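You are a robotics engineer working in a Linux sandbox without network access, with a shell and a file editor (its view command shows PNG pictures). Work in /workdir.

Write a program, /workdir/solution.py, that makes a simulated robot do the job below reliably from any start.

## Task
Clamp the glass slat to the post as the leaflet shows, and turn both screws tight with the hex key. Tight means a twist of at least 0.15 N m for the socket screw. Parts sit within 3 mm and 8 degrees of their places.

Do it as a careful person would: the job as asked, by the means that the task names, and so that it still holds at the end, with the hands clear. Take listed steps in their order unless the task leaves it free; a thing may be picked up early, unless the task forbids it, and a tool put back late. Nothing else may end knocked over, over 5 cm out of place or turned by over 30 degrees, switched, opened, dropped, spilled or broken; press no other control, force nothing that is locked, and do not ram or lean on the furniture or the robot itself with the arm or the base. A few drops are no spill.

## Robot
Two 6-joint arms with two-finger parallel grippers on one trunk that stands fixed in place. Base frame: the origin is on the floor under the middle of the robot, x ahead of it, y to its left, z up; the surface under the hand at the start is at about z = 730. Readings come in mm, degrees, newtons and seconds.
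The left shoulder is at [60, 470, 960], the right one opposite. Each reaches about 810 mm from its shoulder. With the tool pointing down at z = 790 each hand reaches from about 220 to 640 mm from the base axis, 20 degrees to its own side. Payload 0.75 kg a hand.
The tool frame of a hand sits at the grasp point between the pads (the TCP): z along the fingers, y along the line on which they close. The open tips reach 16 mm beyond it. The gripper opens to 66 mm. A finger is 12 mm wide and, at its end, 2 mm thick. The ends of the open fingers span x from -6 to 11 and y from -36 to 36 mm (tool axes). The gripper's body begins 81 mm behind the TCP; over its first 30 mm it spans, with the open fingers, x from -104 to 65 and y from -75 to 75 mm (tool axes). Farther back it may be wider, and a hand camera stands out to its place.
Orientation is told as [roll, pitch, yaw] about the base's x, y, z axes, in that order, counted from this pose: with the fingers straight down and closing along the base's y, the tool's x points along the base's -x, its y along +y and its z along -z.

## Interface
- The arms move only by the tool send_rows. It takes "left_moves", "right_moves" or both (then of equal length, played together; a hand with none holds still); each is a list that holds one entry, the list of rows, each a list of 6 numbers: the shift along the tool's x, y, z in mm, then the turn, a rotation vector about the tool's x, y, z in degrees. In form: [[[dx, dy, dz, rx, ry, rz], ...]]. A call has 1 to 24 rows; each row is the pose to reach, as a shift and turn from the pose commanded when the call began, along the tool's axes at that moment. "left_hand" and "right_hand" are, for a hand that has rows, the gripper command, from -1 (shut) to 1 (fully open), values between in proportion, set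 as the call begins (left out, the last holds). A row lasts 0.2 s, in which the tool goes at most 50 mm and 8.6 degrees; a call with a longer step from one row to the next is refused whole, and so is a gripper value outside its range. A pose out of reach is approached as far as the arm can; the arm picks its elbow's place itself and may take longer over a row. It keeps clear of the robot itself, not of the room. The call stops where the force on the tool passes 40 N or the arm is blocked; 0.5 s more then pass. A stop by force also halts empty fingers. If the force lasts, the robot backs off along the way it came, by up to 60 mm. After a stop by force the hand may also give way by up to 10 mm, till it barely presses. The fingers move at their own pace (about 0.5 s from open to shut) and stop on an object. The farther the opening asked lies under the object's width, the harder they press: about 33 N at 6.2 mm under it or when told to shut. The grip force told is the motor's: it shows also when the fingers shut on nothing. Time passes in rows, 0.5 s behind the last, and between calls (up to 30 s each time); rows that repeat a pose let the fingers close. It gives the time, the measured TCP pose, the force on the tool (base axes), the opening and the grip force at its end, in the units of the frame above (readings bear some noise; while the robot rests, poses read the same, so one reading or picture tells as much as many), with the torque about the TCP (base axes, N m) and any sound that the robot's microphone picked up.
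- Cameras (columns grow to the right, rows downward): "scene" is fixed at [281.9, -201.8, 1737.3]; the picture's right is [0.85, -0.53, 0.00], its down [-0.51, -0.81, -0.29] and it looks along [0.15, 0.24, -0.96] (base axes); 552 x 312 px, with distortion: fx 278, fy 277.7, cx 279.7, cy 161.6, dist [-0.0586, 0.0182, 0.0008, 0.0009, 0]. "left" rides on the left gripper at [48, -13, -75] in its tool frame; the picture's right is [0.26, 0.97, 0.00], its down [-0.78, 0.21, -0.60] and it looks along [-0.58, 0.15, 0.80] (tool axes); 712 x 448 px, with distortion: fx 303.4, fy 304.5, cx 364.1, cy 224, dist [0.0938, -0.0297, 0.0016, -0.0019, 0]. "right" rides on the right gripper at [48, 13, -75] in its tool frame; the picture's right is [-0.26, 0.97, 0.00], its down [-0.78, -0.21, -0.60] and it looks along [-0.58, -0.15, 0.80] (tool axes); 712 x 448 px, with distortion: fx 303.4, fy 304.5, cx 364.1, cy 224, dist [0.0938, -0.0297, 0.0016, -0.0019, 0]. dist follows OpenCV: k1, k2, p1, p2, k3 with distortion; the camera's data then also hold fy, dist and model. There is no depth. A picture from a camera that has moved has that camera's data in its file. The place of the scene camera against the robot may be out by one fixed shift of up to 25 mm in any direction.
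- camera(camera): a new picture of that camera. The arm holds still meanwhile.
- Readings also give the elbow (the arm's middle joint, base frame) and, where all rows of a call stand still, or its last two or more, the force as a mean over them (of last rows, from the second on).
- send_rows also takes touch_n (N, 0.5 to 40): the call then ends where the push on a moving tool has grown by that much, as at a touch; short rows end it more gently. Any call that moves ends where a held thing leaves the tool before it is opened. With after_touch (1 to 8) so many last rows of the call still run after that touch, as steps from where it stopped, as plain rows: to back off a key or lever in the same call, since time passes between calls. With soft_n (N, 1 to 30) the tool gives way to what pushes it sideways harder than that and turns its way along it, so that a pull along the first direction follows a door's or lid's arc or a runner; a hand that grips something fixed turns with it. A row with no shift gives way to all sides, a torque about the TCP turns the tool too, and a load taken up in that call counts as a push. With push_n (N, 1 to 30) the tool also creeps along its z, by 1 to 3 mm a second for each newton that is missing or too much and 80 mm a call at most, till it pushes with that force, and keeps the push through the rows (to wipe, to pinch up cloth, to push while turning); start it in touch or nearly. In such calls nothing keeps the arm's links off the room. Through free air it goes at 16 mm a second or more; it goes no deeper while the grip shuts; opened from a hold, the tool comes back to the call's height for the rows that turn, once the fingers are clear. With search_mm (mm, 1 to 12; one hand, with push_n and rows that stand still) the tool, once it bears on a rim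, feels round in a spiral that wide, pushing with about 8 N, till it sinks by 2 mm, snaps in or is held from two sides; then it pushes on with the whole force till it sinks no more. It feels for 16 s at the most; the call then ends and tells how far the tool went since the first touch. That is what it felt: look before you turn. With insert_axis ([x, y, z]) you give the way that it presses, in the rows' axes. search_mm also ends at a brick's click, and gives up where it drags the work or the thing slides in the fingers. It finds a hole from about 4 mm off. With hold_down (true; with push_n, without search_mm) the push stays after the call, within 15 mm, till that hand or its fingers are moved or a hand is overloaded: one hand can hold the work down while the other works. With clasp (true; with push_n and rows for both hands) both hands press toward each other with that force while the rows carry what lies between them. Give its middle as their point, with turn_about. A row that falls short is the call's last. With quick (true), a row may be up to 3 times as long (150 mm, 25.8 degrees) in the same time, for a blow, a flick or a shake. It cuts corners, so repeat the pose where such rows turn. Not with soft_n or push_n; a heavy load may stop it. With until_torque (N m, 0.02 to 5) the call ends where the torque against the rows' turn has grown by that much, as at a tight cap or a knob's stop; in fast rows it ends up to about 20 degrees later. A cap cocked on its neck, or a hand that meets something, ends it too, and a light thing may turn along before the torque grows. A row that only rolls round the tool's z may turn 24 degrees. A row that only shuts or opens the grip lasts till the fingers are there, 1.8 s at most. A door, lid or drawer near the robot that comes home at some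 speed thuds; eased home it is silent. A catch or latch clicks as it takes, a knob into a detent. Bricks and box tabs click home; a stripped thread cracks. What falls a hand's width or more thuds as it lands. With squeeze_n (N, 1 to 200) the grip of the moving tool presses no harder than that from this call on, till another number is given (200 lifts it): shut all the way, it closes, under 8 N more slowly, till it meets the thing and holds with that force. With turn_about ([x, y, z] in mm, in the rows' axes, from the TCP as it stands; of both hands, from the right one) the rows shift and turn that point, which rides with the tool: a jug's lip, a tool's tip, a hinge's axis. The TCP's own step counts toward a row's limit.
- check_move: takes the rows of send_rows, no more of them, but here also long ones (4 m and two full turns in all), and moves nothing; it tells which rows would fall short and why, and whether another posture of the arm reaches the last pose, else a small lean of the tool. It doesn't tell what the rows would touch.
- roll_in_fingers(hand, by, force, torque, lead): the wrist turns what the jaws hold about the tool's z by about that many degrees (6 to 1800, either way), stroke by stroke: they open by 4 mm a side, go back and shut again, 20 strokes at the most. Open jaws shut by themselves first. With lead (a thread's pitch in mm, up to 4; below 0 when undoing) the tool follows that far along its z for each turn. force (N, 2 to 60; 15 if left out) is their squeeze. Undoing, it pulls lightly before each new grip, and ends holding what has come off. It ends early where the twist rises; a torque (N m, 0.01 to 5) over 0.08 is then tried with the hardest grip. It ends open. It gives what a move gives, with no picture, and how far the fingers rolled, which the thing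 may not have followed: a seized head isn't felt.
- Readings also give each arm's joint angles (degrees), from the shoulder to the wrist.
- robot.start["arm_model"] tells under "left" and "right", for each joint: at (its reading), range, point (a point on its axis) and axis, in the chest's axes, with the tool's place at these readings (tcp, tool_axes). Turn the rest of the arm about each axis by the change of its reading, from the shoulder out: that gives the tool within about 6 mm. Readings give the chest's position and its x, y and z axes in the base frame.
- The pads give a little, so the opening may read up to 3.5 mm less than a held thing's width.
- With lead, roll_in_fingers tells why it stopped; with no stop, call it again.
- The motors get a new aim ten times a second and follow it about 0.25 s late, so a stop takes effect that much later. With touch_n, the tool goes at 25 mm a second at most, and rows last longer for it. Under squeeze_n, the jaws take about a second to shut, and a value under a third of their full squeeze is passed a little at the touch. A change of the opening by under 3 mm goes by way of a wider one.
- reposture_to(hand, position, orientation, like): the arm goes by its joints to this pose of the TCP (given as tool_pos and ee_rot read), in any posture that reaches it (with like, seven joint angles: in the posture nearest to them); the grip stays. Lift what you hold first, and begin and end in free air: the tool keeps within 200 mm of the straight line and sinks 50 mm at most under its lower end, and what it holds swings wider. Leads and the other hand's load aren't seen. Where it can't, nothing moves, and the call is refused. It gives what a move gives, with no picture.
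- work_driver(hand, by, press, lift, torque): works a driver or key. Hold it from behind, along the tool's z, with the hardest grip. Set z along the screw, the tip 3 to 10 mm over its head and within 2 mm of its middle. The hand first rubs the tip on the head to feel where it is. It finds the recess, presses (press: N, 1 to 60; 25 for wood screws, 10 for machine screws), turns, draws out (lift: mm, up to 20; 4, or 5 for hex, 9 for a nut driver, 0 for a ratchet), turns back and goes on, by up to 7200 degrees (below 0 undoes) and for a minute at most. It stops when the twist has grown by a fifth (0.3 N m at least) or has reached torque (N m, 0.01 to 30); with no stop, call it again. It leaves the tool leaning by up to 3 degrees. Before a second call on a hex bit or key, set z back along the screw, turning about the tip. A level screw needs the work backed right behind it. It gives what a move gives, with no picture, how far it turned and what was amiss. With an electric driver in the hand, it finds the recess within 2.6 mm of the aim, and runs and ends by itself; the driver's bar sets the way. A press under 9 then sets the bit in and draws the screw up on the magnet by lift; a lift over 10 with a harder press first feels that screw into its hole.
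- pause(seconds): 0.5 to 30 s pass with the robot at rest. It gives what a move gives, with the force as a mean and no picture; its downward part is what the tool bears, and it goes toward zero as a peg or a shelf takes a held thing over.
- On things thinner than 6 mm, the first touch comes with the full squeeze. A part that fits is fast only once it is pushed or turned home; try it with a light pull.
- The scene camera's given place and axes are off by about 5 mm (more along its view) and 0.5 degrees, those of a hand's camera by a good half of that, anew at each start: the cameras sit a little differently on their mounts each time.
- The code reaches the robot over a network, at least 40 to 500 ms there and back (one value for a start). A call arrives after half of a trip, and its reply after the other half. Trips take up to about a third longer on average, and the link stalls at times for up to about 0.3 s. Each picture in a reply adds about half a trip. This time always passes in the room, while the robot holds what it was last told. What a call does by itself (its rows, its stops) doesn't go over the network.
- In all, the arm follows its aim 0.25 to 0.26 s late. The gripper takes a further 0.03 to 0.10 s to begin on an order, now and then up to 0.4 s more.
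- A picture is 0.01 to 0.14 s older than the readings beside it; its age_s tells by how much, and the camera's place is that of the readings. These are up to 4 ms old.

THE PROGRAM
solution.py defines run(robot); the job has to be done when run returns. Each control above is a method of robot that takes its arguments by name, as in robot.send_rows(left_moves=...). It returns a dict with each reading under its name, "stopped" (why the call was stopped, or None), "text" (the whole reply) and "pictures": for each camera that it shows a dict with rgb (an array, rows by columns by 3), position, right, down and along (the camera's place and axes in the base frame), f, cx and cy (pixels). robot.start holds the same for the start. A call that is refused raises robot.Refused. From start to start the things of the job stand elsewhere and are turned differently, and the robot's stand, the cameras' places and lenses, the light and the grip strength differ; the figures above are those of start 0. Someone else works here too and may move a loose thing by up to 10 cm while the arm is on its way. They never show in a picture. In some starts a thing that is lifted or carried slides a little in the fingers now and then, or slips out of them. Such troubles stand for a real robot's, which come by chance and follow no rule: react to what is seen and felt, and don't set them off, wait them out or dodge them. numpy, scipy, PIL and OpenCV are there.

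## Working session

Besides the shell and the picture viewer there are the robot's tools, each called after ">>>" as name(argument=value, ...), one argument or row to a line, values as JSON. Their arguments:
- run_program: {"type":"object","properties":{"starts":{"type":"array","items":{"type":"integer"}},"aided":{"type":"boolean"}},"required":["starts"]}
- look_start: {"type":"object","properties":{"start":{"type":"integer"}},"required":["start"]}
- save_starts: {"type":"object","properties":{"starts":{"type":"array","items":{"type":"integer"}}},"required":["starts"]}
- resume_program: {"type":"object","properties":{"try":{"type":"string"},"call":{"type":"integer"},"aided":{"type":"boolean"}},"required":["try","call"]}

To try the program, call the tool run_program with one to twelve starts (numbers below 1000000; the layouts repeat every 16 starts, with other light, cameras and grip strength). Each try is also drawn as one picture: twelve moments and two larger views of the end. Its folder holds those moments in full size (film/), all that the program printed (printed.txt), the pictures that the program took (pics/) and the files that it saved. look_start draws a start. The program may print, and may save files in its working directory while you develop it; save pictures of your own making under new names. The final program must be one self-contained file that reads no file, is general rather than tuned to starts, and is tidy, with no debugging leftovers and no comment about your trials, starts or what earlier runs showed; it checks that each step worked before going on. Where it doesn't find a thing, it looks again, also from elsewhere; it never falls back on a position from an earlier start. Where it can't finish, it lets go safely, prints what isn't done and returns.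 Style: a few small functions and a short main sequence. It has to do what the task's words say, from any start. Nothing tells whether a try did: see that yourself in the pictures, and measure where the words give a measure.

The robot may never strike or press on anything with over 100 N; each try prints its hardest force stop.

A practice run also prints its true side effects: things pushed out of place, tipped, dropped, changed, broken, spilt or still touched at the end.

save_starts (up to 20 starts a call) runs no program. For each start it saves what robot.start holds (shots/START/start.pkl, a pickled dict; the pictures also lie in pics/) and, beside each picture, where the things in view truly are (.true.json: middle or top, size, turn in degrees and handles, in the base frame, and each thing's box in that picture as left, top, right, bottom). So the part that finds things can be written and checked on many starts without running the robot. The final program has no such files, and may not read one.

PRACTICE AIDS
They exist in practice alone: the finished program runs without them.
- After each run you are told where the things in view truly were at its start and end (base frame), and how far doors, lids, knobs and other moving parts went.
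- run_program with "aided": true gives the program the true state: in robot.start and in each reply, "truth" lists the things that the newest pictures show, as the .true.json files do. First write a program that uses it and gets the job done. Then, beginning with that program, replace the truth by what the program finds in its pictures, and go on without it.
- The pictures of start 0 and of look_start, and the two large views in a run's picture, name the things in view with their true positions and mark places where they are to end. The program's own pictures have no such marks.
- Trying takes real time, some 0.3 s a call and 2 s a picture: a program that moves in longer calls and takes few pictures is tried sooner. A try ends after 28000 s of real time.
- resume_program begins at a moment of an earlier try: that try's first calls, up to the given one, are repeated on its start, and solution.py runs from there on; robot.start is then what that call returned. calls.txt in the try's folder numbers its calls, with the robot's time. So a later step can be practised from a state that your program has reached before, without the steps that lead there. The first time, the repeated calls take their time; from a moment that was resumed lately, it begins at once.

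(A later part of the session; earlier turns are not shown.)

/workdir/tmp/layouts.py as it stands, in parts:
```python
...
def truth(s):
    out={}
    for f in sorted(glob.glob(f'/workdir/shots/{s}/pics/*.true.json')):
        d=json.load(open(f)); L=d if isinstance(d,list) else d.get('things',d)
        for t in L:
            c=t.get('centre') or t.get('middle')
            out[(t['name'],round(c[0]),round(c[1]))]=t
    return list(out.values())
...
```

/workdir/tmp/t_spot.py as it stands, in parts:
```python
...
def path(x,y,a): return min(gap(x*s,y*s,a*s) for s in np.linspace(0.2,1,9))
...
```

```bash
cd /workdir; cat src/f_things.py
```

```text
from e_bench import *

# ---------------------------------------------------------------- the things on the bench, and finding them


class Thing:
    """haunts: where to look first, from the jig. grips: (point for the fingertips, hand's yaw, width), in the thing's
    frame. period: the turn after which it looks the same (0: round). level: its height over the board as laid out.
    sure: the share of its edges that proves it. weight: in N."""

    def __init__(self, name, shape, colour, haunts=(), grips=(), period=360, level=0.0, sure=0.55, weight=0.0, rest=pose()):
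        self.name, self.shape, self.colour, self.haunts, self.grips = name, shape, colour, haunts, grips
        self.period, self.level, self.sure, self.weight, self.rest = period, level, sure, weight, rest
        self.place = self.origin = None
        self.tips, self.rocks = shape is COVER, 0.07 if shape is KEY else 1

    def turned(self, T):
        """The poses in which the thing is just as it is at T."""
        return [T @ flat(0, 0, 0, yaw) for yaw in range(0, 360, self.period or 15)]

    def rests(self, level):
        step = int(np.clip(500 / self.shape.radius, 4, 12))
        return [flat(0, 0, level, yaw) @ self.rest for yaw in range(0, self.period or 1, step)]

    def doubt(self, shift, askew=False):
        """The spread of its pose, where it lies and is known to within shift."""
        rise, tilt = (4, 8) if askew else (0.1, 0.05)
        return spread(shift, shift, rise, tilt, tilt, min(6, 100 * shift / self.shape.radius))


ACROSS = (90, 270)


def around(point, width, yaws=(0, 180)):
    return [(np.array(point, float), yaw, width) for yaw in yaws]


class Bench:
    def __init__(self, robot):
        self.robot, self.arms = robot, [Arm(robot, "left"), Arm(robot, "right")]
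        self.left, self.right = self.arms
        self.left.other, self.right.other = self.right, self.left
        self.home = self.board = None                       # the jig's pose at the start, and the same riding on the board
        right = [(-170, -190), (-170, -330), (-170, -40), (-110, -260), (-230, -260), (-190, -110), (-60, -350)]
        left = [(70, 270), (50, 380), (-110, 380), (110, 330), (-40, 300), (120, 220), (-190, 390)]
        self.jig = Thing("jig", JIG, is_reddish, [(0, 0)], sure=0.5)
        self.rack = Thing("rack", RACK, is_wood, [(-196, -266)],
                          [grip for y in range(-50, 51, 25) for grip in around((0, y, 1), 28, ACROSS)], 180)
        self.ridges = [Thing("ridge", RIDGE, is_wood, [(x, 315)], around((0, 0, 0), 8, ACROSS), 180) for x in (-67, 21)]
        self.stand = Thing("key's stand", STAND, is_wood, [(-10, -250)], period=90, sure=0.45)
        self.key = Thing("key", KEY, is_yellow, [(-10, -250)], around((0, -TIP[0], 87), 18, [90]), 180, sure=0.45, weight=0.5)
        self.post = Thing("post", POST, is_grey, [(-165, -10), (-165, -70), (-165, 50)], around((0, 0, 14), 40, ACROSS), weight=8)
        self.glass = Thing("glass", GLASS, is_green, [(-125, 215)], around((0, 0, -1), 58, ACROSS), 360, 12, 0.5, 2.4)
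        self.pins = [Thing("pin", PIN, is_yellow, right, around((0, 0, 12), 8, [0]), 0, sure=0.68) for _ in CLAMPS]
        self.screws = [Thing("screw", SCREW, is_dark, right, around((0, 0, 24.5), 13, [0]), 0, sure=0.65) for _ in CLAMPS]
        self.pads = [Thing("pad", PAD, is_dark, [(-160, 315)], around((0, 0, 1.8), 40, [0]), 180, 8, 0.7) for _ in CLAMPS]
        self.covers = [Thing("cover", COVER, is_grey, left, around((-8, 0, 7), 44), sure=0.5, weight=1,
                             rest=pose((0, 0, 1.7), turn(Y, -7.4))) for _ in CLAMPS]
        self.things = [self.jig, self.rack, *self.ridges, self.stand, self.key, self.post, self.glass,
                       *self.pins, *self.screws, *self.pads, *self.covers]

    def besides(self, *things):
        return [other for other in self.things if other.place is not None and other not in things]

    def shift(self, motion, *but):
        """Note that the board has moved so, with all that is on it."""
        self.board = motion @ self.board
        for thing in self.besides(*but):
            thing.place = motion @ thing.place

    def screens(self, thing):
        """What may hide the thing."""
        return [(other.shape, other.place) for other in self.besides(thing)]

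    def crowd(self, *things):
        """Points on all known things but these."""
        return np.vstack([carry(other.place, other.shape.points) for other in self.besides(*things)])

    # ------------------------------------------------------------ moving clear of things

    def clearance(self, tool, opening, points, load=None, gap=0):
        """How far the hand, and a load (shape, pose in the hand), stay from the points and from the board."""
        x, y, z = carry(inv(tool), points).T
        back, y = TIP[2] - z, abs(y)
        parts = [(-back, back - 100, -1.2 - 0.36 * back - x, x - 8.5 - 0.2 * back, y - opening / 2 - 2.3 - 0.42 * back, gap / 2 - y),
                 (96 - back, back - 200, -104 - x, x - 65, y - 75), (68 - back, back - 130, 20 - x, x - 76, y - 38)]
        corners = [(-104, 75, -81), (-104, -75, -81), (65, 75, -81), (65, -75, -81), (76, 38, -53), (76, -38, -53)]
        least = min(min(np.max(part, 0).min() for part in parts), carry(tool, corners)[:, 2].min() - BOARD)
        if load:
            shape, held = load
            inside = abs(carry(inv(tool @ held), points) - shape.middle) - (shape.high - shape.low) / 2
            least = min(least, inside.max(1).min())
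        return least

    def travel(self, arm, goal, opening=None):
        """Go to goal, with the other hand out of the way."""
        if not arm.other.cargo:
            self.park(arm.other)
        self.hop(arm, goal, opening)

    def park(self, arm):
        if np.linalg.norm(arm.miss(parking(arm))[:3]) > 60:
            self.hop(arm, parking(arm))

    def hop(self, arm, goal, opening=None):
        """Go up, across at a height that clears everything, and down to goal."""
        start, thing, points = arm.tool, arm.cargo, self.crowd(arm.cargo)
        first, last = arm.q, arm.solve(goal)
        hang = carry(start, TIP)[2] - carry(thing.place, thing.shape.points)[:, 2].min() if thing else 0
        for level in np.arange(BOARD + 50 + hang, 1000, 15):
            a, b = (moved(T, (0, 0, max(0, level - carry(T, TIP)[2]))) for T in (start, goal))
            way = [pose(a[:3, 3] + share * (b - a)[:3, 3], arm.place(first + share * (last - first))[:3, :3])
                   for share in np.linspace(0, 1, 20)]
            if min(self.clearance(T, 66, points, thing and (thing.shape, arm.held)) for T in way) > (26 if thing else 18):
                break
        pace = 28 - 2 * arm.load[2] if thing else 45
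        if a[2, 3] > start[2, 3] + 3:
            arm.move(a, pace=pace / 2)
        arm.move(b, b, goal, pace=pace, opening=opening)

    # ------------------------------------------------------------ looking

    def behold(self, point, distance, number=0, arms=None):
        """A view of the point from the arm that is nearer; each number gives another side."""
        points = self.crowd()
        for arm in sorted(arms or self.arms, key=lambda arm: np.linalg.norm(point - arm.shoulder)):
            bearing = np.degrees(np.arctan2(*(point - arm.shoulder)[1::-1]))
            for back in range(0, 200, 25):
                stand = vantage(arm, point, distance + back, bearing * 0.6 + (0, 40, -40, 80, -80)[number % 5], 8)
                if stand is not None and self.clearance(stand, 66, points) > 20:
                    self.travel(arm, stand, opening=66)
                    return arm.look()
        return None

    def judge(self, view, thing, guess, doubt, start=None, reaches=(8, 6, 4, 3, 2, 2)):
        """The thing's pose near guess, and how well the view bears it out."""
        T, share = view.fit(thing.shape, guess, doubt, self.screens(thing), reaches, start)
        skin = view.project(carry(T, thing.shape.skin))
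        skin = skin[view.shows(skin)]
        coloured = len(skin) == 0 or view.sample(np.float32(view.tint(thing.colour)), skin).mean() > 0.3
        return T, share * coloured

    def locate(self, view, thing, guess, shift):
        """The same for a thing that lies as at guess but for about shift, tried from many starts."""
        doubt = thing.doubt(shift)
        starts = [moved(guess, offset) for offset in square(1.5 * shift + 1.5, 1.5 + thing.shape.radius / 50 + shift / 3)]
        starts.append(view.sweep(thing.shape, guess, self.screens(thing), 6 * shift))
        fits = [view.fit(thing.shape, guess, doubt, self.screens(thing), (5, 3, 2), start) for start in starts]
        start = max(fits, key=lambda fit: fit[1] - 0.01 * np.sum((fit[0] - guess)[:3, 3] ** 2) / shift ** 2)[0]
        return self.judge(view, thing, guess, doubt, start, (4, 3, 2, 2))

    def recognise(self, view, thing, middle, reach, levels):
        """The best pose for the thing that the view offers near middle, and its merit."""
        twins = [other for other in self.besides(thing, self.jig, self.post, *self.ridges) if {other, thing} != {self.key, self.stand}]
        best, reaches = (None, 0.0), (9, 7, 5, 4, 3, 2, 2)[2 * (thing.shape.radius < 60):]
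        for level in levels:
            tried = []
            for guess in view.scan(thing.shape, thing.rests(level), middle, reach, view.tint(thing.colour)):
                centre = carry(guess, thing.shape.middle[None])
                if any(other.shape.gap(other.place, centre) < 0 and abs(other.place[2, 3] - level) < 15 for other in twins) or any(
                        np.linalg.norm(carry(guess, thing.shape.skin) - carry(T, thing.shape.skin), axis=1).max() < 9 for T in tried):
                    continue
                tried.append(guess)
                for askew in (False, True)[:1 + thing.tips]:
                    T, merit = self.judge(view, thing, guess, thing.doubt(6, askew), reaches=reaches)
                    shown = len(view.edges_of(thing.shape, T)[0]) / max(1, len(view.edges_of(thing.shape, T, through=True)[0]))
                    best = max(best, (T, (merit - 0.08 * askew) * min(1, shown / 0.65)), key=lambda one: one[1])
                if len(tried) == 12:
                    break
        return best

    def find(self, thing):
        """Look for the thing: where it was last, where it belongs, and then all over the board."""
        last, levels, spots = thing.place, [BOARD + thing.level], []
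        if last is not None:
            levels = {BOARD + thing.level, BOARD, BOARD + 18, min(last[2, 3], BOARD + 42)}
            spots = [np.r_[carry(last, thing.shape.middle)[:2], BOARD + 15]] * 2
        spots += [carry(self.board, (x, y, 15)) for x, y in list(thing.haunts) * 2]
        spots += [carry(self.board, (x, y, 15)) for x in (-190, 0) for y in (0, -170, 170, -340, 340)]
        for number, spot in enumerate(spots):
            view = self.behold(spot, 240 + thing.shape.radius * 0.6, number // max(1, len(thing.haunts)))
            T, merit = self.recognise(view, thing, spot, 150, levels) if view else (None, 0)
            dbg("find", thing.name, number, merit, None if T is None else T[:3, 3]); view and snap(view, [] if T is None else [(thing.shape, T)])  #DBG
            if merit > thing.sure - 0.12:
                thing.place, spot = T, carry(T, thing.shape.middle)
                view = self.behold(spot, 150 + thing.shape.radius, number + 1)
                T, merit = self.recognise(view, thing, T[:3, 3], 0 if thing.period == 0 else 60, levels) if view else (None, 0)
                dbg("  close", merit, None if T is None else (T[:3, 3], round(yaw_of(T)), round(tilt_of(T)))); view and snap(view, [] if T is None else [(thing.shape, T)])  #DBG
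                thing.place = T if merit > thing.sure else last
                if merit > thing.sure:
                    return
        raise Trouble(f"the {thing.name} is not to be found")

    def refit(self, view, thing, shift, least=0.37):
        """Update the pose of a thing that should be within about shift of its place; tell whether it is."""
        T, merit = self.locate(view, thing, thing.place, shift)
        dbg("refit", thing.name, merit, twist(thing.place, T)[[0, 1, 5]]); snap(view, [(thing.shape, T, self.screens(thing))])  #DBG
        if merit > least:
            thing.place = T
        return merit > least
```

```bash
cd /workdir; cat src/g_handle.py
```

```text
from f_things import *

# ---------------------------------------------------------------- picking up and putting down


def raised(T, height):
    return moved(T, (0, 0, height))


def ease(bench, arm, tool, width, more, points):
    """A cost for this pose of the hand: infinite where it is out of reach or runs into something."""
    strain = arm.strain(tool)
    room = bench.clearance(tool, min(66, width + more), points, gap=width) if strain < 0 else 0
    return np.inf if room < 1.5 else 0.5 * max(0, strain + 25) + 3 * max(0, 10 - room) + 0.03 * abs(arm.solve(tool)[5])


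def plan(bench, arm, thing, goals, leans=(0, 8, -8, 16, -16, 24, -24)):
    """The best (tool pose that takes the thing, the one of the goals to set it at, width of the grip), or None."""
    points, options = bench.crowd(thing), []
    for point, yaw, width in thing.grips:
        for lean in leans:
            grip = hand_at(point + (0, 0, 4 * abs(np.sin(np.radians(lean)))), yaw, lean)
            first, last = (min(((ease(bench, arm, T @ grip, width, more, points), T) for T in places), key=lambda one: one[0])
                           for places, more in ((thing.turned(thing.place), 18), (goals, 6)))
            options.append((first[0] + last[0] + abs(lean), first[1], grip, last[1], width))
    best = min(options, key=lambda one: one[0])
    return best[1:] if best[0] < np.inf else None


def home_in(arm, goal, across=1.2, along=1.5, spot=TIP, tries=5, degrees=1.5):
    """Correct until the tool's spot is that near its goal."""
    for _ in range(tries):
        miss = arm.miss(goal, spot)
        if np.hypot(*miss[:2]) < across and abs(miss[2]) < along and np.linalg.norm(miss[3:]) < degrees:
            return True
        arm.shift(0.85 * arm.correction(goal, spot, np.array([across, across, along, *[degrees] * 3]) / 3), 3)
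    return False


def reach_for(bench, arm, thing, grip, width):
    """Bring the open fingers down around the thing, following it by sight."""
    opening = min(66, width + 18)
    tall = carry(thing.place, thing.shape.points)[:, 2].max() - carry(thing.place @ grip, TIP)[2]
    bench.travel(arm, raised(thing.place @ grip, tall + 40), opening=opening)
    for shift, height in ((3, tall + 8), (1.2, 1)):
        if not bench.refit(arm.look(), thing, shift, thing.sure - 0.15):
            raise Mishap(f"the {thing.name} is not where it was")
        if height == 1:
            home_in(arm, raised(thing.place @ grip, tall + 5), min(2.5, (opening - width) / 6), 3)
        arm.move(raised(thing.place @ grip, height), pace=8 if height > 1 else 4)
    home_in(arm, thing.place @ grip, *((0.8, 1.3, TIP, 7, 0.7) if thing.shape is KEY else (1.5, 1.3)))
    dbg("reach", thing.name, arm.miss(thing.place @ grip))  #DBG


def close_on(arm, thing, width):
    arm.grip(0, squeeze_n=12)
    arm.grip(0, squeeze_n=200)
    dbg("  width", arm.width, width)  #DBG
    if not width - 4.5 < arm.width < width + 2.5:
        raise Mishap(f"the {thing.name} is not in the hand")
    arm.hold(thing, thing.place)
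    arm.span = arm.width


def take(bench, arm, thing, grip, width, rise=25, leeway=2.5):
    """Pick the thing up, gripping it anew where it sits farther than leeway from its place in the hand."""
    reach_for(bench, arm, thing, grip, width)
    thing.origin = thing.place
    for attempt in range(3):
        close_on(arm, thing, width)
        arm.held[1, 3] = inv(grip)[1, 3]
        guess, starts = arm.tool @ arm.held, [arm.tool @ pose((x, 0, 0)) @ arm.held for x in (0, -1.5, 1.5, -3, 3)]
        view = arm.look()
        T, merit = view.best_fit(thing.shape, guess, swing(guess, arm.tool @ pose(TIP), 1.2, 0.4, 0.15, 0.5 * thing.rocks, 0.7 * thing.rocks, 0.7), starts)
        dbg("  gripped", merit, twist(arm.held, inv(arm.tool) @ T), (inv(arm.tool) @ T - inv(grip))[:3, 3]); snap(view, [(thing.shape, T)])  #DBG
        arm.hold(thing, T)
        if attempt == 2 or abs((arm.held - inv(grip))[0, 3]) < leeway:
            break
        arm.cargo = None
        arm.grip(min(66, width + 12))
        home_in(arm, thing.place @ grip, 0.6 * leeway, 1.3)
    arm.load, goal = thing.weight * Z, raised(arm.tool, rise)
    for _ in range(3):
        arm.move(goal, pace=6)
        dbg("  lift", arm.miss(goal))  #DBG
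        if arm.miss(goal)[2] < 10:
            return
    raise Mishap(f"the {thing.name} does not come up")


def check_hold(bench, arm, view, shift=0.3):
    """See how the thing sits in the hand now: much as before, unless it has plainly slid or turned."""
    thing, tips = arm.cargo, arm.tool @ pose(TIP)
    if arm.width < arm.span - 3:
        raise Mishap(f"the {thing.name} has left the hand")
    fits = [view.fit(thing.shape, thing.place, swing(thing.place, tips, shift, 0.2, 0.15, 0.4 * thing.rocks, 2 * shift * thing.rocks, 0.4))]
    for slid in range(0, 25, 4):
        guess = raised(thing.place, -slid)
        T, merit = view.fit(thing.shape, guess, swing(guess, tips, shift, 0.2, 2, 0.4 * thing.rocks, 4 * thing.rocks, 0.4))
        fits.append((T, merit - 0.08))
    T, merit = max(fits, key=lambda fit: fit[1])
    dbg("hold", thing.name, fits[0][1], merit, arm.width, twist(arm.held, inv(arm.tool) @ T)); snap(view, [(thing.shape, T), (POST, bench.post.place, bench.screens(bench.post))], "h")  #DBG
    if merit > 0.3:
        arm.hold(thing, T)


def let_go(bench, arm, rise=45):
    """Take the strain off the arm, open the fingers as far as there is room and draw them off upward."""
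    points, arm.cargo, arm.load = bench.crowd(arm.cargo), None, 0 * Z
    arm.send([arm.q] * 2)
    arm.slacken()
    openings = [min(66, arm.width + more) for more in (26, 18, 12)]
    arm.grip(next((opening for opening in openings if bench.clearance(arm.tool, opening, points, gap=arm.width) > 1), min(66, arm.width + 8)))
    dbg("  open", arm.width, arm.force, arm.tool[:3, 3])  #DBG
    goal = raised(arm.tool, rise)
    arm.move(goal, pace=5)
    dbg("  off", arm.miss(goal))  #DBG


def bear_down(arm, degrees):
    """Lower the hand by the shoulder alone, which presses without sliding."""
    arm.shift(degrees * SHOULDER, 4)


def wiggle(arm, tool, spot, radius, rock=0.0):
    """With the wrist, spiral the held spot out and in again round its goal, rocking it a little about the vertical."""
    steer = np.linalg.pinv(arm.slopes(arm.q, carry(arm.tool, spot))[[0, 1, 5], 3:])
    angles = np.arange(1, 23) * np.pi / 4
    sweep = np.c_[np.cos(angles), np.sin(angles), 0.3 * np.sin(1.6 * angles)] * abs(np.sin(angles / 5.5))[:, None] ** 0.7
    centre = arm.miss(tool, spot)[[0, 1, 5]].clip(-3, 3)
    arm.send([arm.aim + np.r_[0, 0, 0, steer @ (centre + radius * one)] + ROLL * rock * np.sin(angle * 4 / 11)
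              for one, angle in zip(sweep, angles)])
    arm.heading[3:] = 0


def feel_in(arm, tool, spot, mouth, rock=0.0):
    """From just over a mouth that high above the tool's goal, press lightly and wiggle; give how deep the thing went."""
    hover = raised(tool, mouth + 2)
    drift = arm.slopes(arm.q, carry(tool, spot))[:3, 1]
    hover = moved(hover, drift * (1, 1, 0) * 2 / drift[2])
    arm.move(hover, pace=3)
    home_in(arm, hover, 0.9, 1.5, spot, 3, 0.8)
    dbg("  hover", arm.miss(hover, spot))  #DBG
    bear_down(arm, 1.0 + 0.13 * arm.load[2] + 0.12 * -arm.miss(hover, spot)[2])
    for radius in (2.2, 3.2, 4.4, 0):
        dbg("  feel", radius, arm.miss(raised(tool, mouth), spot), arm.force)  #DBG
        depth = arm.miss(raised(tool, mouth), spot)[2]
        if depth > 0.6 * min(mouth, 8) or not radius:
            return depth
        wiggle(arm, tool, spot, radius, rock)
        if depth > 1.2:
            bear_down(arm, 0.3)


def push_home(arm, tool, spot):
    """Follow the thing down to its seat; give the height that is left."""
    for _ in range(4):
        left = -arm.miss(tool, spot)[2]
        arm.send(arm.route(raised(tool, max(0, left - 8)), pace=2))
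        bear_down(arm, 0.6)
        dbg("  home", arm.miss(tool, spot), arm.force)  #DBG
        if -arm.miss(tool, spot)[2] < 0.8 or left + arm.miss(tool, spot)[2] < 0.5:
            break
    return -arm.miss(tool, spot)[2]


def present(bench, arm, base, where, height, aside=0.0, doubt=0.3):
    """Bring the held thing that high over its place (where, in the base's frame), looking at both on the way;
    give the tool's pose that will set it there."""
    def tool(height):
        return base.place @ flat(aside, 0, height) @ where @ inv(arm.held)

    bench.travel(arm, tool(height + 22))
    for last in (False, True):
        view = arm.look()
        check_hold(bench, arm, view, doubt)
        bench.refit(view, base, 1)
        if not last:
            arm.move(tool(height), pace=6)
    return base.place @ where @ inv(arm.held)


def seat(bench, arm, base, where, mouth):
    """Bring the held thing to its place on the base, in through a mouth that high."""
    thing = arm.cargo
    for attempt in range(4):
        tool = present(bench, arm, base, where, *((24, -4) if thing.shape is COVER else (mouth + 10, 0)), 1.5 if attempt else 0.3)
        spot = arm.held[:3, 3]
        depth = feel_in(arm, tool, spot, mouth)
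        if depth > min(2.5, mouth / 2) and push_home(arm, tool, spot) < 2:
            return
        if thing.period == 0 and depth <= 2.5:
            arm.hold(thing, raised(thing.place, depth))
        arm.move(raised(arm.tool, mouth + 10 + arm.miss(tool)[2]), pace=4)
    raise Mishap(f"the {thing.name} does not go in")


def set_down(bench, arm, goal):
    """Stand the held thing at goal, on something flat, and let go."""
    bench.travel(arm, raised(goal @ inv(arm.held), 30))
    check_hold(bench, arm, arm.look(), 1.5)
    tool, spot = goal @ inv(arm.held), arm.held[:3, 3]
    arm.move(raised(tool, 3), pace=4)
    home_in(arm, raised(tool, 3), 2, 1.5, spot, 4)
    push_home(arm, tool, spot)
    let_go(bench, arm)


def put_back(bench, arm):
    """Return the held thing to where it was taken from."""
    if arm.cargo is bench.key:
        bench.stand.place = flat(*bench.key.origin[:3, 3], yaw_of(bench.stand.place))
        seat(bench, arm, bench.stand, inv(bench.stand.place) @ bench.key.origin, 45)
        let_go(bench, arm, 70)
    else:
        set_down(bench, arm, arm.cargo.origin)


def empty_hands(bench):
    """Put back what a hand still carries, and draw the hands off the work."""
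    for arm in bench.arms:
        for attempt in range(4):
            try:
                if arm.cargo and arm.cargo.origin is not None and arm.width > arm.span - 3 and attempt < 3:
                    put_back(bench, arm)
                elif arm.cargo or carry(arm.tool, TIP)[2] < BOARD + 120:
                    let_go(bench, arm, 60)
                break
            except Mishap:
                dbg("MISHAP in recovery")  #DBG
                continue


def persist(bench, thing, step, *args):
    """Do a step with a thing; after a mishap, let go, find the thing again and start over."""
    for attempt in range(6):
        try:
            if attempt:
                bench.find(thing)
            return step(bench, thing, *args)
        except Mishap as mishap:
            dbg("MISHAP", mishap)  #DBG
            reason = mishap
            empty_hands(bench)
    raise Trouble(str(reason))


def relocate(bench, thing, motion=pose()):
    """Set the thing down on a free part of the board that will be handy for the left hand after the motion."""
    spots = [carry(bench.board, (x, y, thing.shape.low[2])) for x in range(-230, 91, 20) for y in range(-370, 381, 20)
             if not (x < 30 and 150 < y < 365)]
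    spots = [spot for spot in spots if 330 < np.linalg.norm((carry(motion, spot) - bench.left.shoulder)[:2]) < 550 and all(
        other.shape.gap(other.place, spot[None]) > thing.shape.radius + 22 for other in bench.besides(thing))]
    for arm in bench.arms:
        near = sorted(spots, key=lambda spot: np.linalg.norm(spot - thing.place[:3, 3]) + np.linalg.norm(spot - arm.shoulder))
        goals = [flat(*spot, yaw) @ flat(*-thing.shape.middle[:2], 0) @ thing.rest for spot in near[:9:2] for yaw in range(0, 360, 30)]
        way = goals and plan(bench, arm, thing, goals, range(-36, 37, 6))
        if way:
            thing.place, grip, goal, width = way
            take(bench, arm, thing, grip, width)
            return set_down(bench, arm, goal)
    raise Trouble(f"no grip serves to move the {thing.name}")
```

```bash
cd /workdir; cat src/h_board.py src/i_job.py src/devtools.py tmp/steps.py
```

```text
from g_handle import *

# ---------------------------------------------------------------- sliding the board


def station(bench):
    """The jig's pose, with the least slide of the board, at which the left hand reaches all from straight above."""
    for y in range(250, 420, 5):
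        goal = flat(502, y, BOARD)
        if bench.left.strain(hand_at(carry(goal @ inv(bench.board), bench.stand.place[:3, 3]) + (0, 0, 138), 0)) < -2:
            return goal
    raise Trouble("there is no place for the board within reach")


def board_hold(bench, arm, holds, motion):
    """The handiest (fixed part of the board, grip, width) by which to make the motion, or None."""
    options = [(np.inf, None)]
    for hold in holds:
        points = bench.crowd(hold)
        for point, yaw, width in hold.grips:
            for lean in (0, 10, 20):
                grip = hand_at(point, yaw, lean)
                if arm.strain(motion @ hold.place @ grip) < -5:
                    options.append((ease(bench, arm, hold.place @ grip, width, 18, points) + lean, (hold, grip, width)))
    return min(options, key=lambda one: one[0])[1]


def shortfalls(arms, goals):
    """The level shifts of both hands, at the distance that the board keeps them, that best meet their goals."""
    misses = np.array([arm.miss(goal)[:3] for arm, goal in zip(arms, goals)]) * (1, 1, 0)
    apart = unit((goals[0] - goals[1])[:3, 3] * (1, 1, 0))
    return misses - np.outer((misses - misses.mean(0)) @ apart, apart)


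def haul(arms, ends):
    """Pull both hands, which hold the board, to their ends; they share the drag evenly and hardly press."""
    way = unit(arms[0].miss(ends[0])[:3] * (1, 1, 0))
    for arm in arms:
        arm.load = 14 * way
    for stretch in (40, 80, *[150] * 8):
        misses = shortfalls(arms, ends)
        rest = np.linalg.norm(misses, axis=1).max()
        dbg("slide", *misses, [arm.load for arm in arms], [arm.width for arm in arms], [arm.force for arm in arms])  #DBG
        if rest < 2.5 or any(arm.width < arm.span - 3 for arm in arms):
            return
        goals = [moved(end, miss * min(1, stretch / rest) - arm.miss(end)[:3] * (1, 1, 0)) for arm, end, miss in zip(arms, ends, misses)]
        try:
            drive({arm: arm.route(goal, pace=7) for arm, goal in zip(arms, goals)})
        except Mishap:
            continue
        for arm, miss in zip(arms, shortfalls(arms, goals)):
            excess = (arm.force - arm.other.force) @ way * way
            arm.load = arm.load + 0.9 * miss + 0.35 * excess + 0.7 * (arm.force[2] - 3) * Z


def between_hands(bench):
    """A level frame midway between the fingertips of both hands."""
    left, right = (carry(arm.tool, TIP) for arm in bench.arms)
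    return flat(*(left + right)[:2] / 2, 0, np.degrees(np.arctan2(*(left - right)[1::-1])))


def drag_board(bench, motion):
    """Take hold of the board with both hands and move it so."""
    for arm, holds in zip(bench.arms, (bench.ridges, [bench.rack])):
        way = board_hold(bench, arm, holds, motion)
        if way is None:
            raise Trouble(f"the {arm.side} hand finds no hold on the board")
        reach_for(bench, arm, *way)
        bear_down(arm, 0.5)
        close_on(arm, way[0], way[2])
    before, places = between_hands(bench), [arm.cargo.place for arm in bench.arms]
    haul(bench.arms, [motion @ arm.tool for arm in bench.arms])
    motion = between_hands(bench) @ inv(before)
    bench.shift(motion)
    for arm, place in zip(bench.arms, places):
        arm.hold(arm.cargo, motion @ place)


def slide_board(bench, goal, leeway):
    """Slide the board, with all that is on it, until the jig is within leeway of goal."""
    for _ in range(4):
        try:
            drag_board(bench, goal @ inv(bench.jig.place))
        except Mishap:
            dbg("MISHAP in the slide")  #DBG
            pass
        empty_hands(bench)
        reckoned = bench.jig.place
        for number in (0, 1):
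            if not bench.refit(bench.behold(bench.jig.place[:3, 3], 280, number), bench.jig, 4):
                bench.find(bench.jig)
        bench.shift(bench.jig.place @ inv(reckoned), bench.jig)
        dbg("slid", twist(bench.jig.place, goal))  #DBG
        if np.linalg.norm(twist(bench.jig.place, goal) * (1, 1, 0, 0, 0, 2)) < leeway:
            return
    if np.linalg.norm(twist(bench.jig.place, goal)[:2]) > 20:
        raise Trouble("the board does not slide")


def rides_well(bench, cover, motion):
    """Whether the cover will come along with the board, to a place from which the left hand can fit it."""
    x, y, _ = carry(inv(bench.board) @ cover.place, cover.shape.middle)
    if not (-250 < x < 110 and abs(y) < 420):
        return False
    bench.shift(motion)
    way = plan(bench, bench.left, cover, [bench.board @ flat(12, 0, 38)], (0, 8, -8))
    bench.shift(inv(motion))
    return way is not None


def bring_near(bench):
    """Clear the board's holds and rim of covers, and slide it before the left arm."""
    goal = station(bench)
    motion = goal @ inv(bench.jig.place)
    for cover in sorted(bench.covers, key=lambda cover: np.linalg.norm((cover.place - bench.ridges[0].place)[:3, 3])):
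        if not (rides_well(bench, cover, motion) and board_hold(bench, bench.left, bench.ridges, motion)):
            persist(bench, cover, relocate, motion)
    slide_board(bench, goal, 14)


def slide_home(bench):
    slide_board(bench, bench.home, 5)
    for arm in bench.arms:
        bench.park(arm)
from h_board import *

# ---------------------------------------------------------------- the steps of the leaflet

STROKE = 152                                                # degrees either way that the last joint is turned
TIGHT = 0.3                                                 # N m as read: well over what the task asks


def survey(bench):
    """Gauge the arms by the jig, and find all the things, the tall ones first."""
    bench.home = bench.board = bench.jig.place = calibrate(bench.robot, bench.arms)
    for ridge in bench.ridges:
        ridge.place = bench.board @ flat(*ridge.haunts[0], 0)
    for thing in (bench.stand, bench.key, bench.rack, bench.post, *bench.pins, *bench.screws, bench.glass, *bench.pads, *bench.covers):
        bench.find(thing)


def sits_at(thing, goal):
    """Whether the thing is at goal, or at a pose that is the same for it."""
    return min(np.linalg.norm(carry(T, thing.shape.skin) - carry(goal, thing.shape.skin), axis=1).max()
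               for T in thing.turned(thing.place)) < 5


def screw_hole(bench, screw, height):
    """The place that high in the hole for this screw, in the post's frame."""
    return flat(-33, 62 * np.sign(carry(inv(bench.post.place), screw.place[:3, 3])[1]), height)


def find_thread(bench, arm):
    """Wiggle the held screw, and its cover with it, until its end sinks into the mouth of the thread."""
    spot = arm.held[:3, 3]
    tool = moved(arm.tool, (bench.post.place @ screw_hole(bench, arm.cargo, 20) - arm.cargo.place)[:3, 3])
    for radius in (1.6, 2.4, 3.2):
        bear_down(arm, 0.3)
        wiggle(arm, tool, spot, radius)
        dbg("  thread", arm.miss(tool, spot)[:3], arm.force)  #DBG
        if arm.miss(tool, spot)[2] > 1.5:
            return


def confirm(bench, arm, thing, base, where):
    """Look, from up to three sides, whether the thing has stayed at its place on the base."""
    for number in range(3):
        view = bench.behold(thing.place[:3, 3], 150 + thing.shape.radius, number, [arm]) if number else arm.look()
        bench.refit(view, base, 1.5)
        thing.place = base.place @ where
        if bench.refit(view, thing, 1.5, 0.33) and sits_at(thing, base.place @ where):
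            dbg("fitted", thing.name, twist(base.place @ where, thing.place))  #DBG
            return
    raise Mishap(f"the {thing.name} is not at its place")


def fit_part(bench, thing, base, where, mouth):
    """Take the thing and seat it on the base, in through a mouth that high."""
    arm = bench.left
    if sits_at(thing, base.place @ where):
        return
    way = plan(bench, arm, thing, thing.turned(base.place @ where))
    if way is None:
        relocate(bench, thing)
        raise Mishap(f"no grip serves to fit the {thing.name}")
    thing.place, grip, goal, width = way
    where = inv(base.place) @ goal
    take(bench, arm, thing, grip, width)
    seat(bench, arm, base, where, mouth)
    if thing.shape is COVER:
        home_in(arm, base.place @ where @ inv(arm.held), 0.7, 3, arm.held[:3, 3], 4, 1)
    if thing.shape is SCREW:
        find_thread(bench, arm)
        base, where = bench.post, screw_hole(bench, thing, 18.7)
    let_go(bench, arm)
    confirm(bench, arm, thing, base, where)


def wound_back(bench, arm, where, held, angle):
    """The place on the post turned so that, with the held pose there, the arm's last joint is at -angle."""
    return where @ flat(0, 0, 0, angle + arm.solve(bench.post.place @ where @ inv(held))[5])


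def run_down(bench, screw):
    """Spin the screw down with a light grip, until the fingers find no head where it stood."""
    arm, spot = bench.left, TIP * Z
    grip = hand_at((0, 0, 0), 0, spot=spot)
    where = wound_back(bench, arm, screw_hole(bench, screw, 44), inv(grip), STROKE) @ grip
    bench.travel(arm, raised(bench.post.place @ where, 35), opening=24)
    bench.refit(arm.look(), bench.post, 1)
    tool = bench.post.place @ where
    arm.move(raised(tool, 14), pace=8)
    home_in(arm, raised(tool, 14), 1.5, 2, spot)
    for strokes in (6, 3, 4, 4):
        arm.move(tool, pace=3, opening=24)
        for stroke in range(strokes):
            home_in(arm, tool, 0.9, 1.2, spot, 5, 3)
            arm.grip(0, squeeze_n=5)
            if strokes < 6 and stroke == 0:
                wiggle(arm, tool, spot, 2.5)
            arm.roll(STROKE)
            dbg("  rolled", arm.miss(tool, spot)[:3], arm.width, arm.torque)  #DBG
            arm.grip(24)
            arm.roll(-STROKE)
        arm.move(raised(tool, 7), pace=3)
        home_in(arm, raised(tool, 7), 1.5, 0.8, spot, 5, 3)
        arm.grip(0, squeeze_n=8)
        width = arm.width
        dbg("  gauge", width, arm.miss(tool, spot)[:3])  #DBG
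        arm.grip(24)
        if width < 6:
            screw.place = bench.post.place @ screw_hole(bench, screw, 14)
            return arm.move(raised(tool, 40), pace=5)
    raise Trouble("a screw does not take")


def turn_home(arm):
    """Turn the key on as far as the hand can, and by small steps once it bites; tell whether the screw is tight."""
    try:
        arm.roll(STROKE, 8, until_torque=0.12)
        return False
    except Mishap as stop:
        if "torque" not in str(stop):
            raise
    bear_down(arm, 0.6)
    while arm.q[5] < STROKE + 8:
        arm.roll(arm.aim[5] + 3.5, 2)
        dbg("  t", arm.q[5], arm.aim[5] - arm.q[5], arm.torque, arm.width)  #DBG
        if arm.torque > TIGHT or arm.aim[5] - arm.q[5] > 6:
            tight = arm.torque > TIGHT
            arm.roll(arm.q[5] - 1)
            return tight
    return False


def turn_screw(bench, arm, screw):
    """Set the held key in the screw and turn it tight."""
    for attempt in range(8):
        if attempt % 3 == 0:
            where = wound_back(bench, arm, screw_hole(bench, screw, 42.5), arm.held, STROKE - 28)
            tool, spot = present(bench, arm, bench.post, where, 15), arm.held[:3, 3]
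        tight = False
        if feel_in(arm, tool, spot, 5.5, 28) > 1.5:
            bear_down(arm, 0.4)
            tight = turn_home(arm)
        arm.move(raised(arm.tool, 16), pace=4)
        if tight:
            return
        arm.roll(28 - STROKE)
    raise Mishap("a screw does not come tight")


def tighten(bench, key, loose):
    """Turn the loose screws tight with the key, and put it back."""
    arm = bench.left
    if not loose and sits_at(key, key.origin):
        return
    way = plan(bench, arm, key, [bench.screws[0].place @ flat(0, 0, 34, yaw) for yaw in range(0, 360, 15)], [0])
    if way is None:
        raise Trouble("no grip serves to take the key")
    key.place, grip, _, width = way
    take(bench, arm, key, grip, width, 60, 1.8)
    while loose:
        turn_screw(bench, arm, loose[0])
        loose.pop(0)
    put_back(bench, arm)
    confirm(bench, arm, key, bench.stand, inv(bench.stand.place) @ key.origin)


def steps(bench):
    """The job as a list of (what, function, its further arguments)."""
    def fit(what, things, base, x, ys, z, mouth):
        return [(what, persist, thing, fit_part, base, flat(x, y, z), mouth) for thing, y in zip(things, ys)]

    return [("find the parts", survey),
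            ("bring the board within reach", bring_near),
            *fit("set the post in the jig", [bench.post], bench.jig, 45, [0], 18, 11),
            *fit("put in a pin", bench.pins, bench.post, -62, CLAMPS, 2.5, 7.5),
            *fit("lay a pad", bench.pads, bench.post, -62, CLAMPS, 10, 17.5),
            *fit("lay the glass", [bench.glass], bench.post, -76.5, [0], 16, 11.5),
            *fit("lay a cover", bench.covers, bench.post, -33, CLAMPS, 20, 3.5),
            *[("put in a screw", persist, screw, fit_part, cover, pose(), 20) for screw, cover in zip(bench.screws, bench.covers)],
            *[("run a screw down", run_down, screw) for screw in bench.screws],
            ("turn the screws tight and put the key back", persist, bench.key, tighten, list(bench.screws)),
            ("slide the board back", slide_home)]


def run(robot):
    bench = Bench(robot)
    todo = steps(bench)
    try:
        while todo:
            _, step, *arguments = todo[0]
            step(bench, *arguments)
            todo.pop(0)
    except (Trouble, robot.Refused) as trouble:
        print(f"Stopped: {trouble}. Not done: {'; '.join(what for what, *_ in todo)}.")
        if bench.board is not None:
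            empty_hands(bench)
import numpy as np,cv2,pickle,os
np.set_printoptions(suppress=True,precision=1,linewidth=220)
ON=[False]; ROBOT=[None]; N=[0]
def dbg(*a):
    if not ON[0]: return
    r=ROBOT[0]
    with open('dbg.txt','a') as f: print(f'[{r.calls}]' if r else '',*[round(float(x),2) if isinstance(x,(float,np.floating)) else x for x in a],file=f)
def snap(v,items,name=''):
    if not ON[0]: return
    from dev import draw
    r=ROBOT[0]; n=r.calls if r else N[0]; N[0]+=1
    cv2.imwrite(f'v{n:04d}{name}.jpg',draw(v,items,2,gamma=.6)[...,::-1],[1,80])
def mark(name,state):
    if not ON[0]: return
    r=ROBOT[0]; dbg('MARK',name); r.save(name,state)
import sys,time,glob,traceback; sys.path[:0]=['/workdir/tmp','/workdir/src']
from i_job import *
from logrobot import Log
NAMES='found slid post pin1 pins pad1 pads glass cover1 covers screw1 screws down1 down tight home'.split()
def refresh(b):
    """give a pickled bench the current definitions of its things"""
    import f_things
    keep=f_things.Arm
    arms=iter(b.arms); f_things.Arm=lambda *a:next(arms)
    new=Bench(b.robot); f_things.Arm=keep
    olds=b.things
    for old,t in zip(b.things,new.things): t.place=old.place; t.origin=getattr(old,'origin',None)
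    new.board=b.board; new.home=b.home
    for k,v in b.__dict__.items(): new.__dict__.setdefault(k,v)
    b.__dict__=new.__dict__
    for a in b.arms:
        if not hasattr(a,'cargo'): a.cargo,a.held,a.span=None,None,0; a.load=a.load*Z
        if a.cargo: a.cargo=b.things[olds.index(a.cargo)]
def go(robot,state=None,until=None,steps=steps):
    try:
        if state:
            path=glob.glob('/workdir/runs/'+state+'.pkl')[0]; n,done=path[:-4].split('_')[-2:]
            robot=Log(robot,int(n)); b=robot.load(path); refresh(b); first=NAMES.index(done)+1
        else: robot=Log(robot); b=Bench(robot); first=0
        for name,(what,f,*args) in list(zip(NAMES,steps(b)))[first:]:
            f(b,*args); mark(name,b)
            if name==until: break
    except Exception: dbg('CRASH',' '.join(l.strip().split('/')[-1].replace('", line','') for l in traceback.format_exc().split('\n') if 'File' in l)[-250:],traceback.format_exc().split('\n')[-2])
    dbg('cpu',time.process_time())
```

```bash
cd /workdir; cat tmp/layouts.py tmp/logrobot.py tmp/d.sh tmp/tr.py tmp/vs.py tmp/views.py; cat tmp/lg.py; ls shots/0 shots/0/pics
```

```text
import sys,glob,json; sys.path[:0]=['/workdir/tmp','/workdir/src']
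from c_shapes import *
def truth(s):
    out={}
    for f in sorted(glob.glob(f'/workdir/shots/{s}/pics/*.true.json')):
        d=json.load(open(f)); L=d if isinstance(d,list) else d.get('things',d)
        for t in L:
            c=t.get('centre') or t.get('middle')
            out[(t['name'],round(c[0]),round(c[1]))]=t
    return list(out.values())
if __name__=='__main__':
    W=np.full((4*330,4*400,3),255,np.uint8)
    for s in range(16):
        T=truth(s); im=np.full((330,400,3),255,np.uint8); k=.36
        P=lambda p:(int(200-(p[1]+20)*k),int(325-(p[0]-0)*k*1.0))
        j=[t for t in T if 'jig' in t['name']][0]['centre']
        def rect(M,lo,hi,col,th=1): cv2.polylines(im,[np.int32([P(carry(M,(x,y,0))) for x,y in ((lo[0],lo[1]),(hi[0],lo[1]),(hi[0],hi[1]),(lo[0],hi[1]))])],True,col,th)
        J=flat(j[0],j[1],0); rect(J,(-270,-430),(130,430),(180,180,180)); rect(J,(-85,-145),(85,145),(0,100,255),2); rect(J,(-210,-331),(-182,-201),(0,150,150)); rect(J,(-28,-268),(8,-232),(0,150,150)); rect(J,(-230,186),(-20,244),(0,180,0))
        for sg in (1,-1):
            for r,c in ((500,(255,150,150)),(590,(200,200,255))): cv2.circle(im,P((60,470*sg)),int(r*k),c)
        for t in T:
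            c=t['centre']; n=t['name']
            if 'post' in n and 'clamp' in n:
                M=flat(c[0],c[1],0,t['yaw']+90)@flat(29,0,0); rect(M,(-20,-115),(20,115),(0,0,0),2); rect(M,(-78,40),(-20,84),(0,0,0)); rect(M,(-78,-84),(-20,-40),(0,0,0))
                m=M[:2,3]; print(s,'jig',j[:2],'tube',m.round(),'yaw',round(wrap(t['yaw']+90)),'lever R',round(np.hypot(m[0]-60,m[1]+470)),'L',round(np.hypot(m[0]-60,m[1]-470)))
            if 'pin' in n: cv2.circle(im,P(c),3,(0,190,220),-1)
            if 'screw' in n: cv2.circle(im,P(c),3,(0,0,0),-1)
            if 'cover' in n: rect(flat(c[0],c[1],0,t['yaw']+90),(-28,-22),(28,22),(90,90,90))
            if 'pad' in n: rect(flat(c[0],c[1],0,t['yaw']+90),(-15,-20),(15,20),(0,0,0))
        cv2.putText(im,str(s),(5,20),0,.7,(0,0,255),2); W[s//4*330:s//4*330+330,s%4*400:s%4*400+400]=im
    cv2.imwrite('/workdir/tmp/a.png',np.vstack([W[i*330:i*330+270] for i in range(4)]))
import pickle,cv2,numpy as np,io,os,devtools
class Log:
    """dev wrapper: counts calls, streams replies to log.pk (pictures as png)"""
    def __init__(s,robot,first=0):
        s._r=robot; s.start=robot.start; s.Refused=robot.Refused; s.calls=first; s.f=open('log.pk','wb'); s.truth={}; s.put('start',{},robot.start)
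        devtools.ON[0]=True; devtools.ROBOT[0]=s
    def put(s,name,k,o):
        o=dict(o)
        if o.get('pictures'): o['pictures']={c:{**p,'rgb':cv2.imencode('.jpg',np.ascontiguousarray(p['rgb']),[1,97,cv2.IMWRITE_JPEG_SAMPLING_FACTOR,cv2.IMWRITE_JPEG_SAMPLING_FACTOR_444])[1]} for c,p in o['pictures'].items()}
        pickle.dump((s.calls,name,k,o),s.f); s.f.flush()
    def __getattr__(s,name):
        if name.startswith('__'): raise AttributeError(name)
        f=getattr(s._r,name)
        def call(**k):
            o=f(**k); s.calls+=1; s.put(name,k,o); s.last=o
            if name=='send_rows' and (o['stopped'] or 'push_n' in k or 'short by' in o['text']) or name not in('send_rows','camera'): devtools.dbg('  !',name,o['stopped'],'|',' '.join(l for l in o['text'].split('\n') if not l.startswith(('left_','right_','chest','time','truth','left joints','right joints','stops so far','stopped in')))[:600])
            return o
        return call
    def save(s,name,state):
        class P(pickle.Pickler):
            def persistent_id(_,o): return 'robot' if o is s else None
        P(open(f'state_{s.calls:04d}_{name}.pkl','wb')).dump(state)
    def load(s,path):
        class U(pickle.Unpickler):
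            def persistent_load(_,i): return s
        return U(open(path,'rb')).load()
def readlog(path):
    f=open(path,'rb')
    while True:
        try: n,name,k,o=pickle.load(f)
        except EOFError: return
        for p in (o.get('pictures') or {}).values(): p['rgb']=cv2.imdecode(p['rgb'],1)
        yield n,name,k,o
#!/bin/bash
# d.sh RUN START [from] [to] : dbg lines
f=$(printf "/workdir/runs/%03d_start%s/dbg.txt" $1 $2)
awk -v lo=${3:-0} -v hi=${4:-99999} '{ if (match($0,/^\[[0-9]+\]/)) n=substr($0,2,RLENGTH-2)+0; if (n>=lo && n<=hi) print }' $f | sed 's/array//g; s/  */ /g; s/\[ /[/g; s/ \]/]/g; s/the force on the tool passed its limit/FORCE/; s/(the readings are from after the stop); the commanded pose is now the measured one//' | cut -c1-${W:-420}
import sys,glob; sys.path[:0]=['/workdir/tmp','/workdir/src']
from logrobot import readlog
# tr.py RUN start lo hi names : truth, printed only when it changes
d=glob.glob('/workdir/runs/%03d_start%s'%(int(sys.argv[1]),sys.argv[2]))[0]; lo,hi=int(sys.argv[3]),int(sys.argv[4]); names=sys.argv[5:]; seen=set()
for n,name,k,o in readlog(d+'/log.pk'):
    if lo<=n<=hi:
        new=[s for s in ('%s %s y%s t%s'%(t['name'].split()[-1],','.join('%g'%v for v in t['centre']),'%g'%t.get('yaw',0),'%g'%t.get('tilt',0)) for t in (o.get('truth') or []) if 'centre' in t and (not names or any(m in t['name'] for m in names))) if s not in seen]
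        seen.update(new)
        if new: print(n,' | '.join(new))
import sys,glob,cv2,numpy as np
# vs.py RUN start list cols [x0 y0 x1 y1] [scale]
d=glob.glob('/workdir/runs/%03d_start%s'%(int(sys.argv[1]),sys.argv[2]))[0]; idx=sys.argv[3].split(','); cols=int(sys.argv[4])
c=[2*int(x) for x in sys.argv[5:9]] or [0,0,1424,896]; k=float(sys.argv[9]) if len(sys.argv)>9 else min(1,1600/cols/(c[2]-c[0]))
ims=[]
for i in idx:
    f=sorted(glob.glob(f'{d}/v*{i}*.jpg'))[0]; im=cv2.resize(cv2.imread(f)[c[1]:c[3],c[0]:c[2]],None,fx=k,fy=k,interpolation=cv2.INTER_AREA); cv2.putText(im,f.split('/')[-1][1:-4],(4,16),0,.55,(0,0,255),2); ims.append(im)
h,w=ims[0].shape[:2]; W=np.zeros((h*((len(ims)+cols-1)//cols),w*cols,3),np.uint8)
for j,i in enumerate(ims): W[j//cols*h:j//cols*h+i.shape[0],j%cols*w:j%cols*w+i.shape[1]]=i[:h,:w]
cv2.imwrite('/workdir/tmp/a.png',W)
import sys,glob,pickle; sys.path[:0]=['/workdir/tmp','/workdir/src']
from steps import *
from logrobot import readlog
from dev import draw,save
class Fake:
    def camera(s,camera): return s.o
def bench_of(state):
    f=Fake()
    class U(pickle.Unpickler):
        def persistent_load(_,i): return f
    b=U(open(glob.glob('/workdir/runs/'+state+'.pkl')[0],'rb')).load(); refresh(b); return b,f
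def views(run,start,state,calls=None):
    "yield n, arm, view, truth for the pictures of a run"
    b,f=bench_of(state)
    for a in b.arms: a.cargo=None
    for n,name,k,o in readlog('/workdir/runs/%03d_start%s/log.pk'%(run,start)):
        if name=='camera' and k['camera']!='scene' and (calls is None or n in calls):
            a=b.left if k['camera']=='left' else b.right; f.o=o; yield n,b,a,a.look(),o.get('truth')
        elif 'left_tool_pos' in o and 'left_moment' in o:
            for a in b.arms: a.read(o)
import sys,glob; sys.path[:0]=['/workdir/tmp','/workdir/src']
from logrobot import readlog
import numpy as np
np.set_printoptions(suppress=True,precision=1,linewidth=220)
# lg.py RUN start lo hi side [truthname]
d=glob.glob('/workdir/runs/%03d_start%s'%(int(sys.argv[1]),sys.argv[2]))[0]; lo,hi=int(sys.argv[3]),int(sys.argv[4]); s=sys.argv[5]; names=sys.argv[6:]
for n,name,k,o in readlog(d+'/log.pk'):
    if lo<=n<=hi:
        tr=[(t['name'],np.round(t['centre'],1).tolist(),round(t.get('yaw',0),1),round(t.get('tilt',0),1)) for t in (o.get('truth') or []) if any(m in t['name'] for m in names)]
        if name=='camera': print(n,'cam',*tr); continue
        m=k.get(s+'_moves'); last=np.array(m[0][-1]) if m else None
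        print(n,name if name!='send_rows' else len(m[0]) if m else '-',last,'|',np.array(o[s+'_tool_pos']),np.array(o[s+'_ee_rot']),'F',np.array(o[s+'_force']),'w',o[s+'_width'],o[s+'_grasp_force'],(o['stopped'] or '')[:30])
shots/0:
pics
start.pkl

shots/0/pics:
000_left.json
000_left.png
000_left.true.json
000_right.json
000_right.png
000_right.true.json
000_scene.json
000_scene.png
000_scene.true.json
```

```bash
cd /workdir; python3 - <<'E'
import sys; sys.path[:0]=['tmp','src']
from layouts import truth
for s in (0,3):
  for t in truth(s): print(t['name'],t['centre'],t.get('yaw'),t.get('tilt'),t.get('size'))
E
```

```text
clamp post [352.0, 10.0, 762.0] -90.0 0 [230.0, 98.0, 40.0]
glass slat [408.0, 225.0, 758.0] 0.0 0 [210.0, 58.0, 8.0]
safety pin [373.0, -194.0, 754.0] 137.0 0 [8.0, 8.0, 25.0]
rubber pad [338.0, 325.0, 753.0] -90.0 0 [40.0, 30.0, 6.0]
clamp cover [495.0, 374.0, 751.0] 139.0 7 [44.0, 57.0, 20.0]
safety pin [298.0, -214.0, 754.0] 16.0 0 [8.0, 8.0, 25.0]
rubber pad [408.0, 325.0, 753.0] -90.0 0 [40.0, 30.0, 6.0]
clamp cover [405.0, 393.0, 751.0] -45.0 7 [44.0, 57.0, 20.0]
socket screw [412.0, -358.0, 759.0] 58.0 0 [13.0, 13.0, 34.0]
socket screw [420.0, -183.0, 759.0] -8.0 0 [13.0, 13.0, 34.0]
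hex key [523.0, -240.0, 796.0] -90.0 0 [76.0, 18.0, 108.0]
cream job board [463.0, 10.0, 758.0] -90.0 0 [860.0, 400.0, 57.0]
clamping jig [533.0, 10.0, 759.0] -90.0 0 [290.0, 170.0, 34.0]
clamp post [402.0, 10.0, 762.0] -90.0 0 [230.0, 98.0, 40.0]
glass slat [458.0, 225.0, 758.0] 0.0 0 [210.0, 58.0, 8.0]
safety pin [393.0, -163.0, 754.0] 66.0 0 [8.0, 8.0, 25.0]
rubber pad [388.0, 325.0, 753.0] -90.0 0 [40.0, 30.0, 6.0]
clamp cover [724.0, 283.0, 746.0] -84.0 11 [44.0, 57.0, 20.0]
safety pin [322.0, -215.0, 754.0] 119.0 0 [8.0, 8.0, 25.0]
rubber pad [458.0, 325.0, 753.0] -90.0 0 [40.0, 30.0, 6.0]
clamp cover [566.0, 403.0, 751.0] 119.0 7 [44.0, 57.0, 20.0]
socket screw [455.0, -189.0, 759.0] -16.0 0 [13.0, 13.0, 34.0]
socket screw [328.0, -373.0, 759.0] -121.0 0 [13.0, 13.0, 34.0]
hex key [573.0, -240.0, 796.0] -90.0 0 [76.0, 18.0, 108.0]
cream job board [513.0, 10.0, 758.0] -90.0 0 [860.0, 400.0, 57.0]
clamping jig [583.0, 10.0, 759.0] -90.0 0 [290.0, 170.0, 34.0]
```

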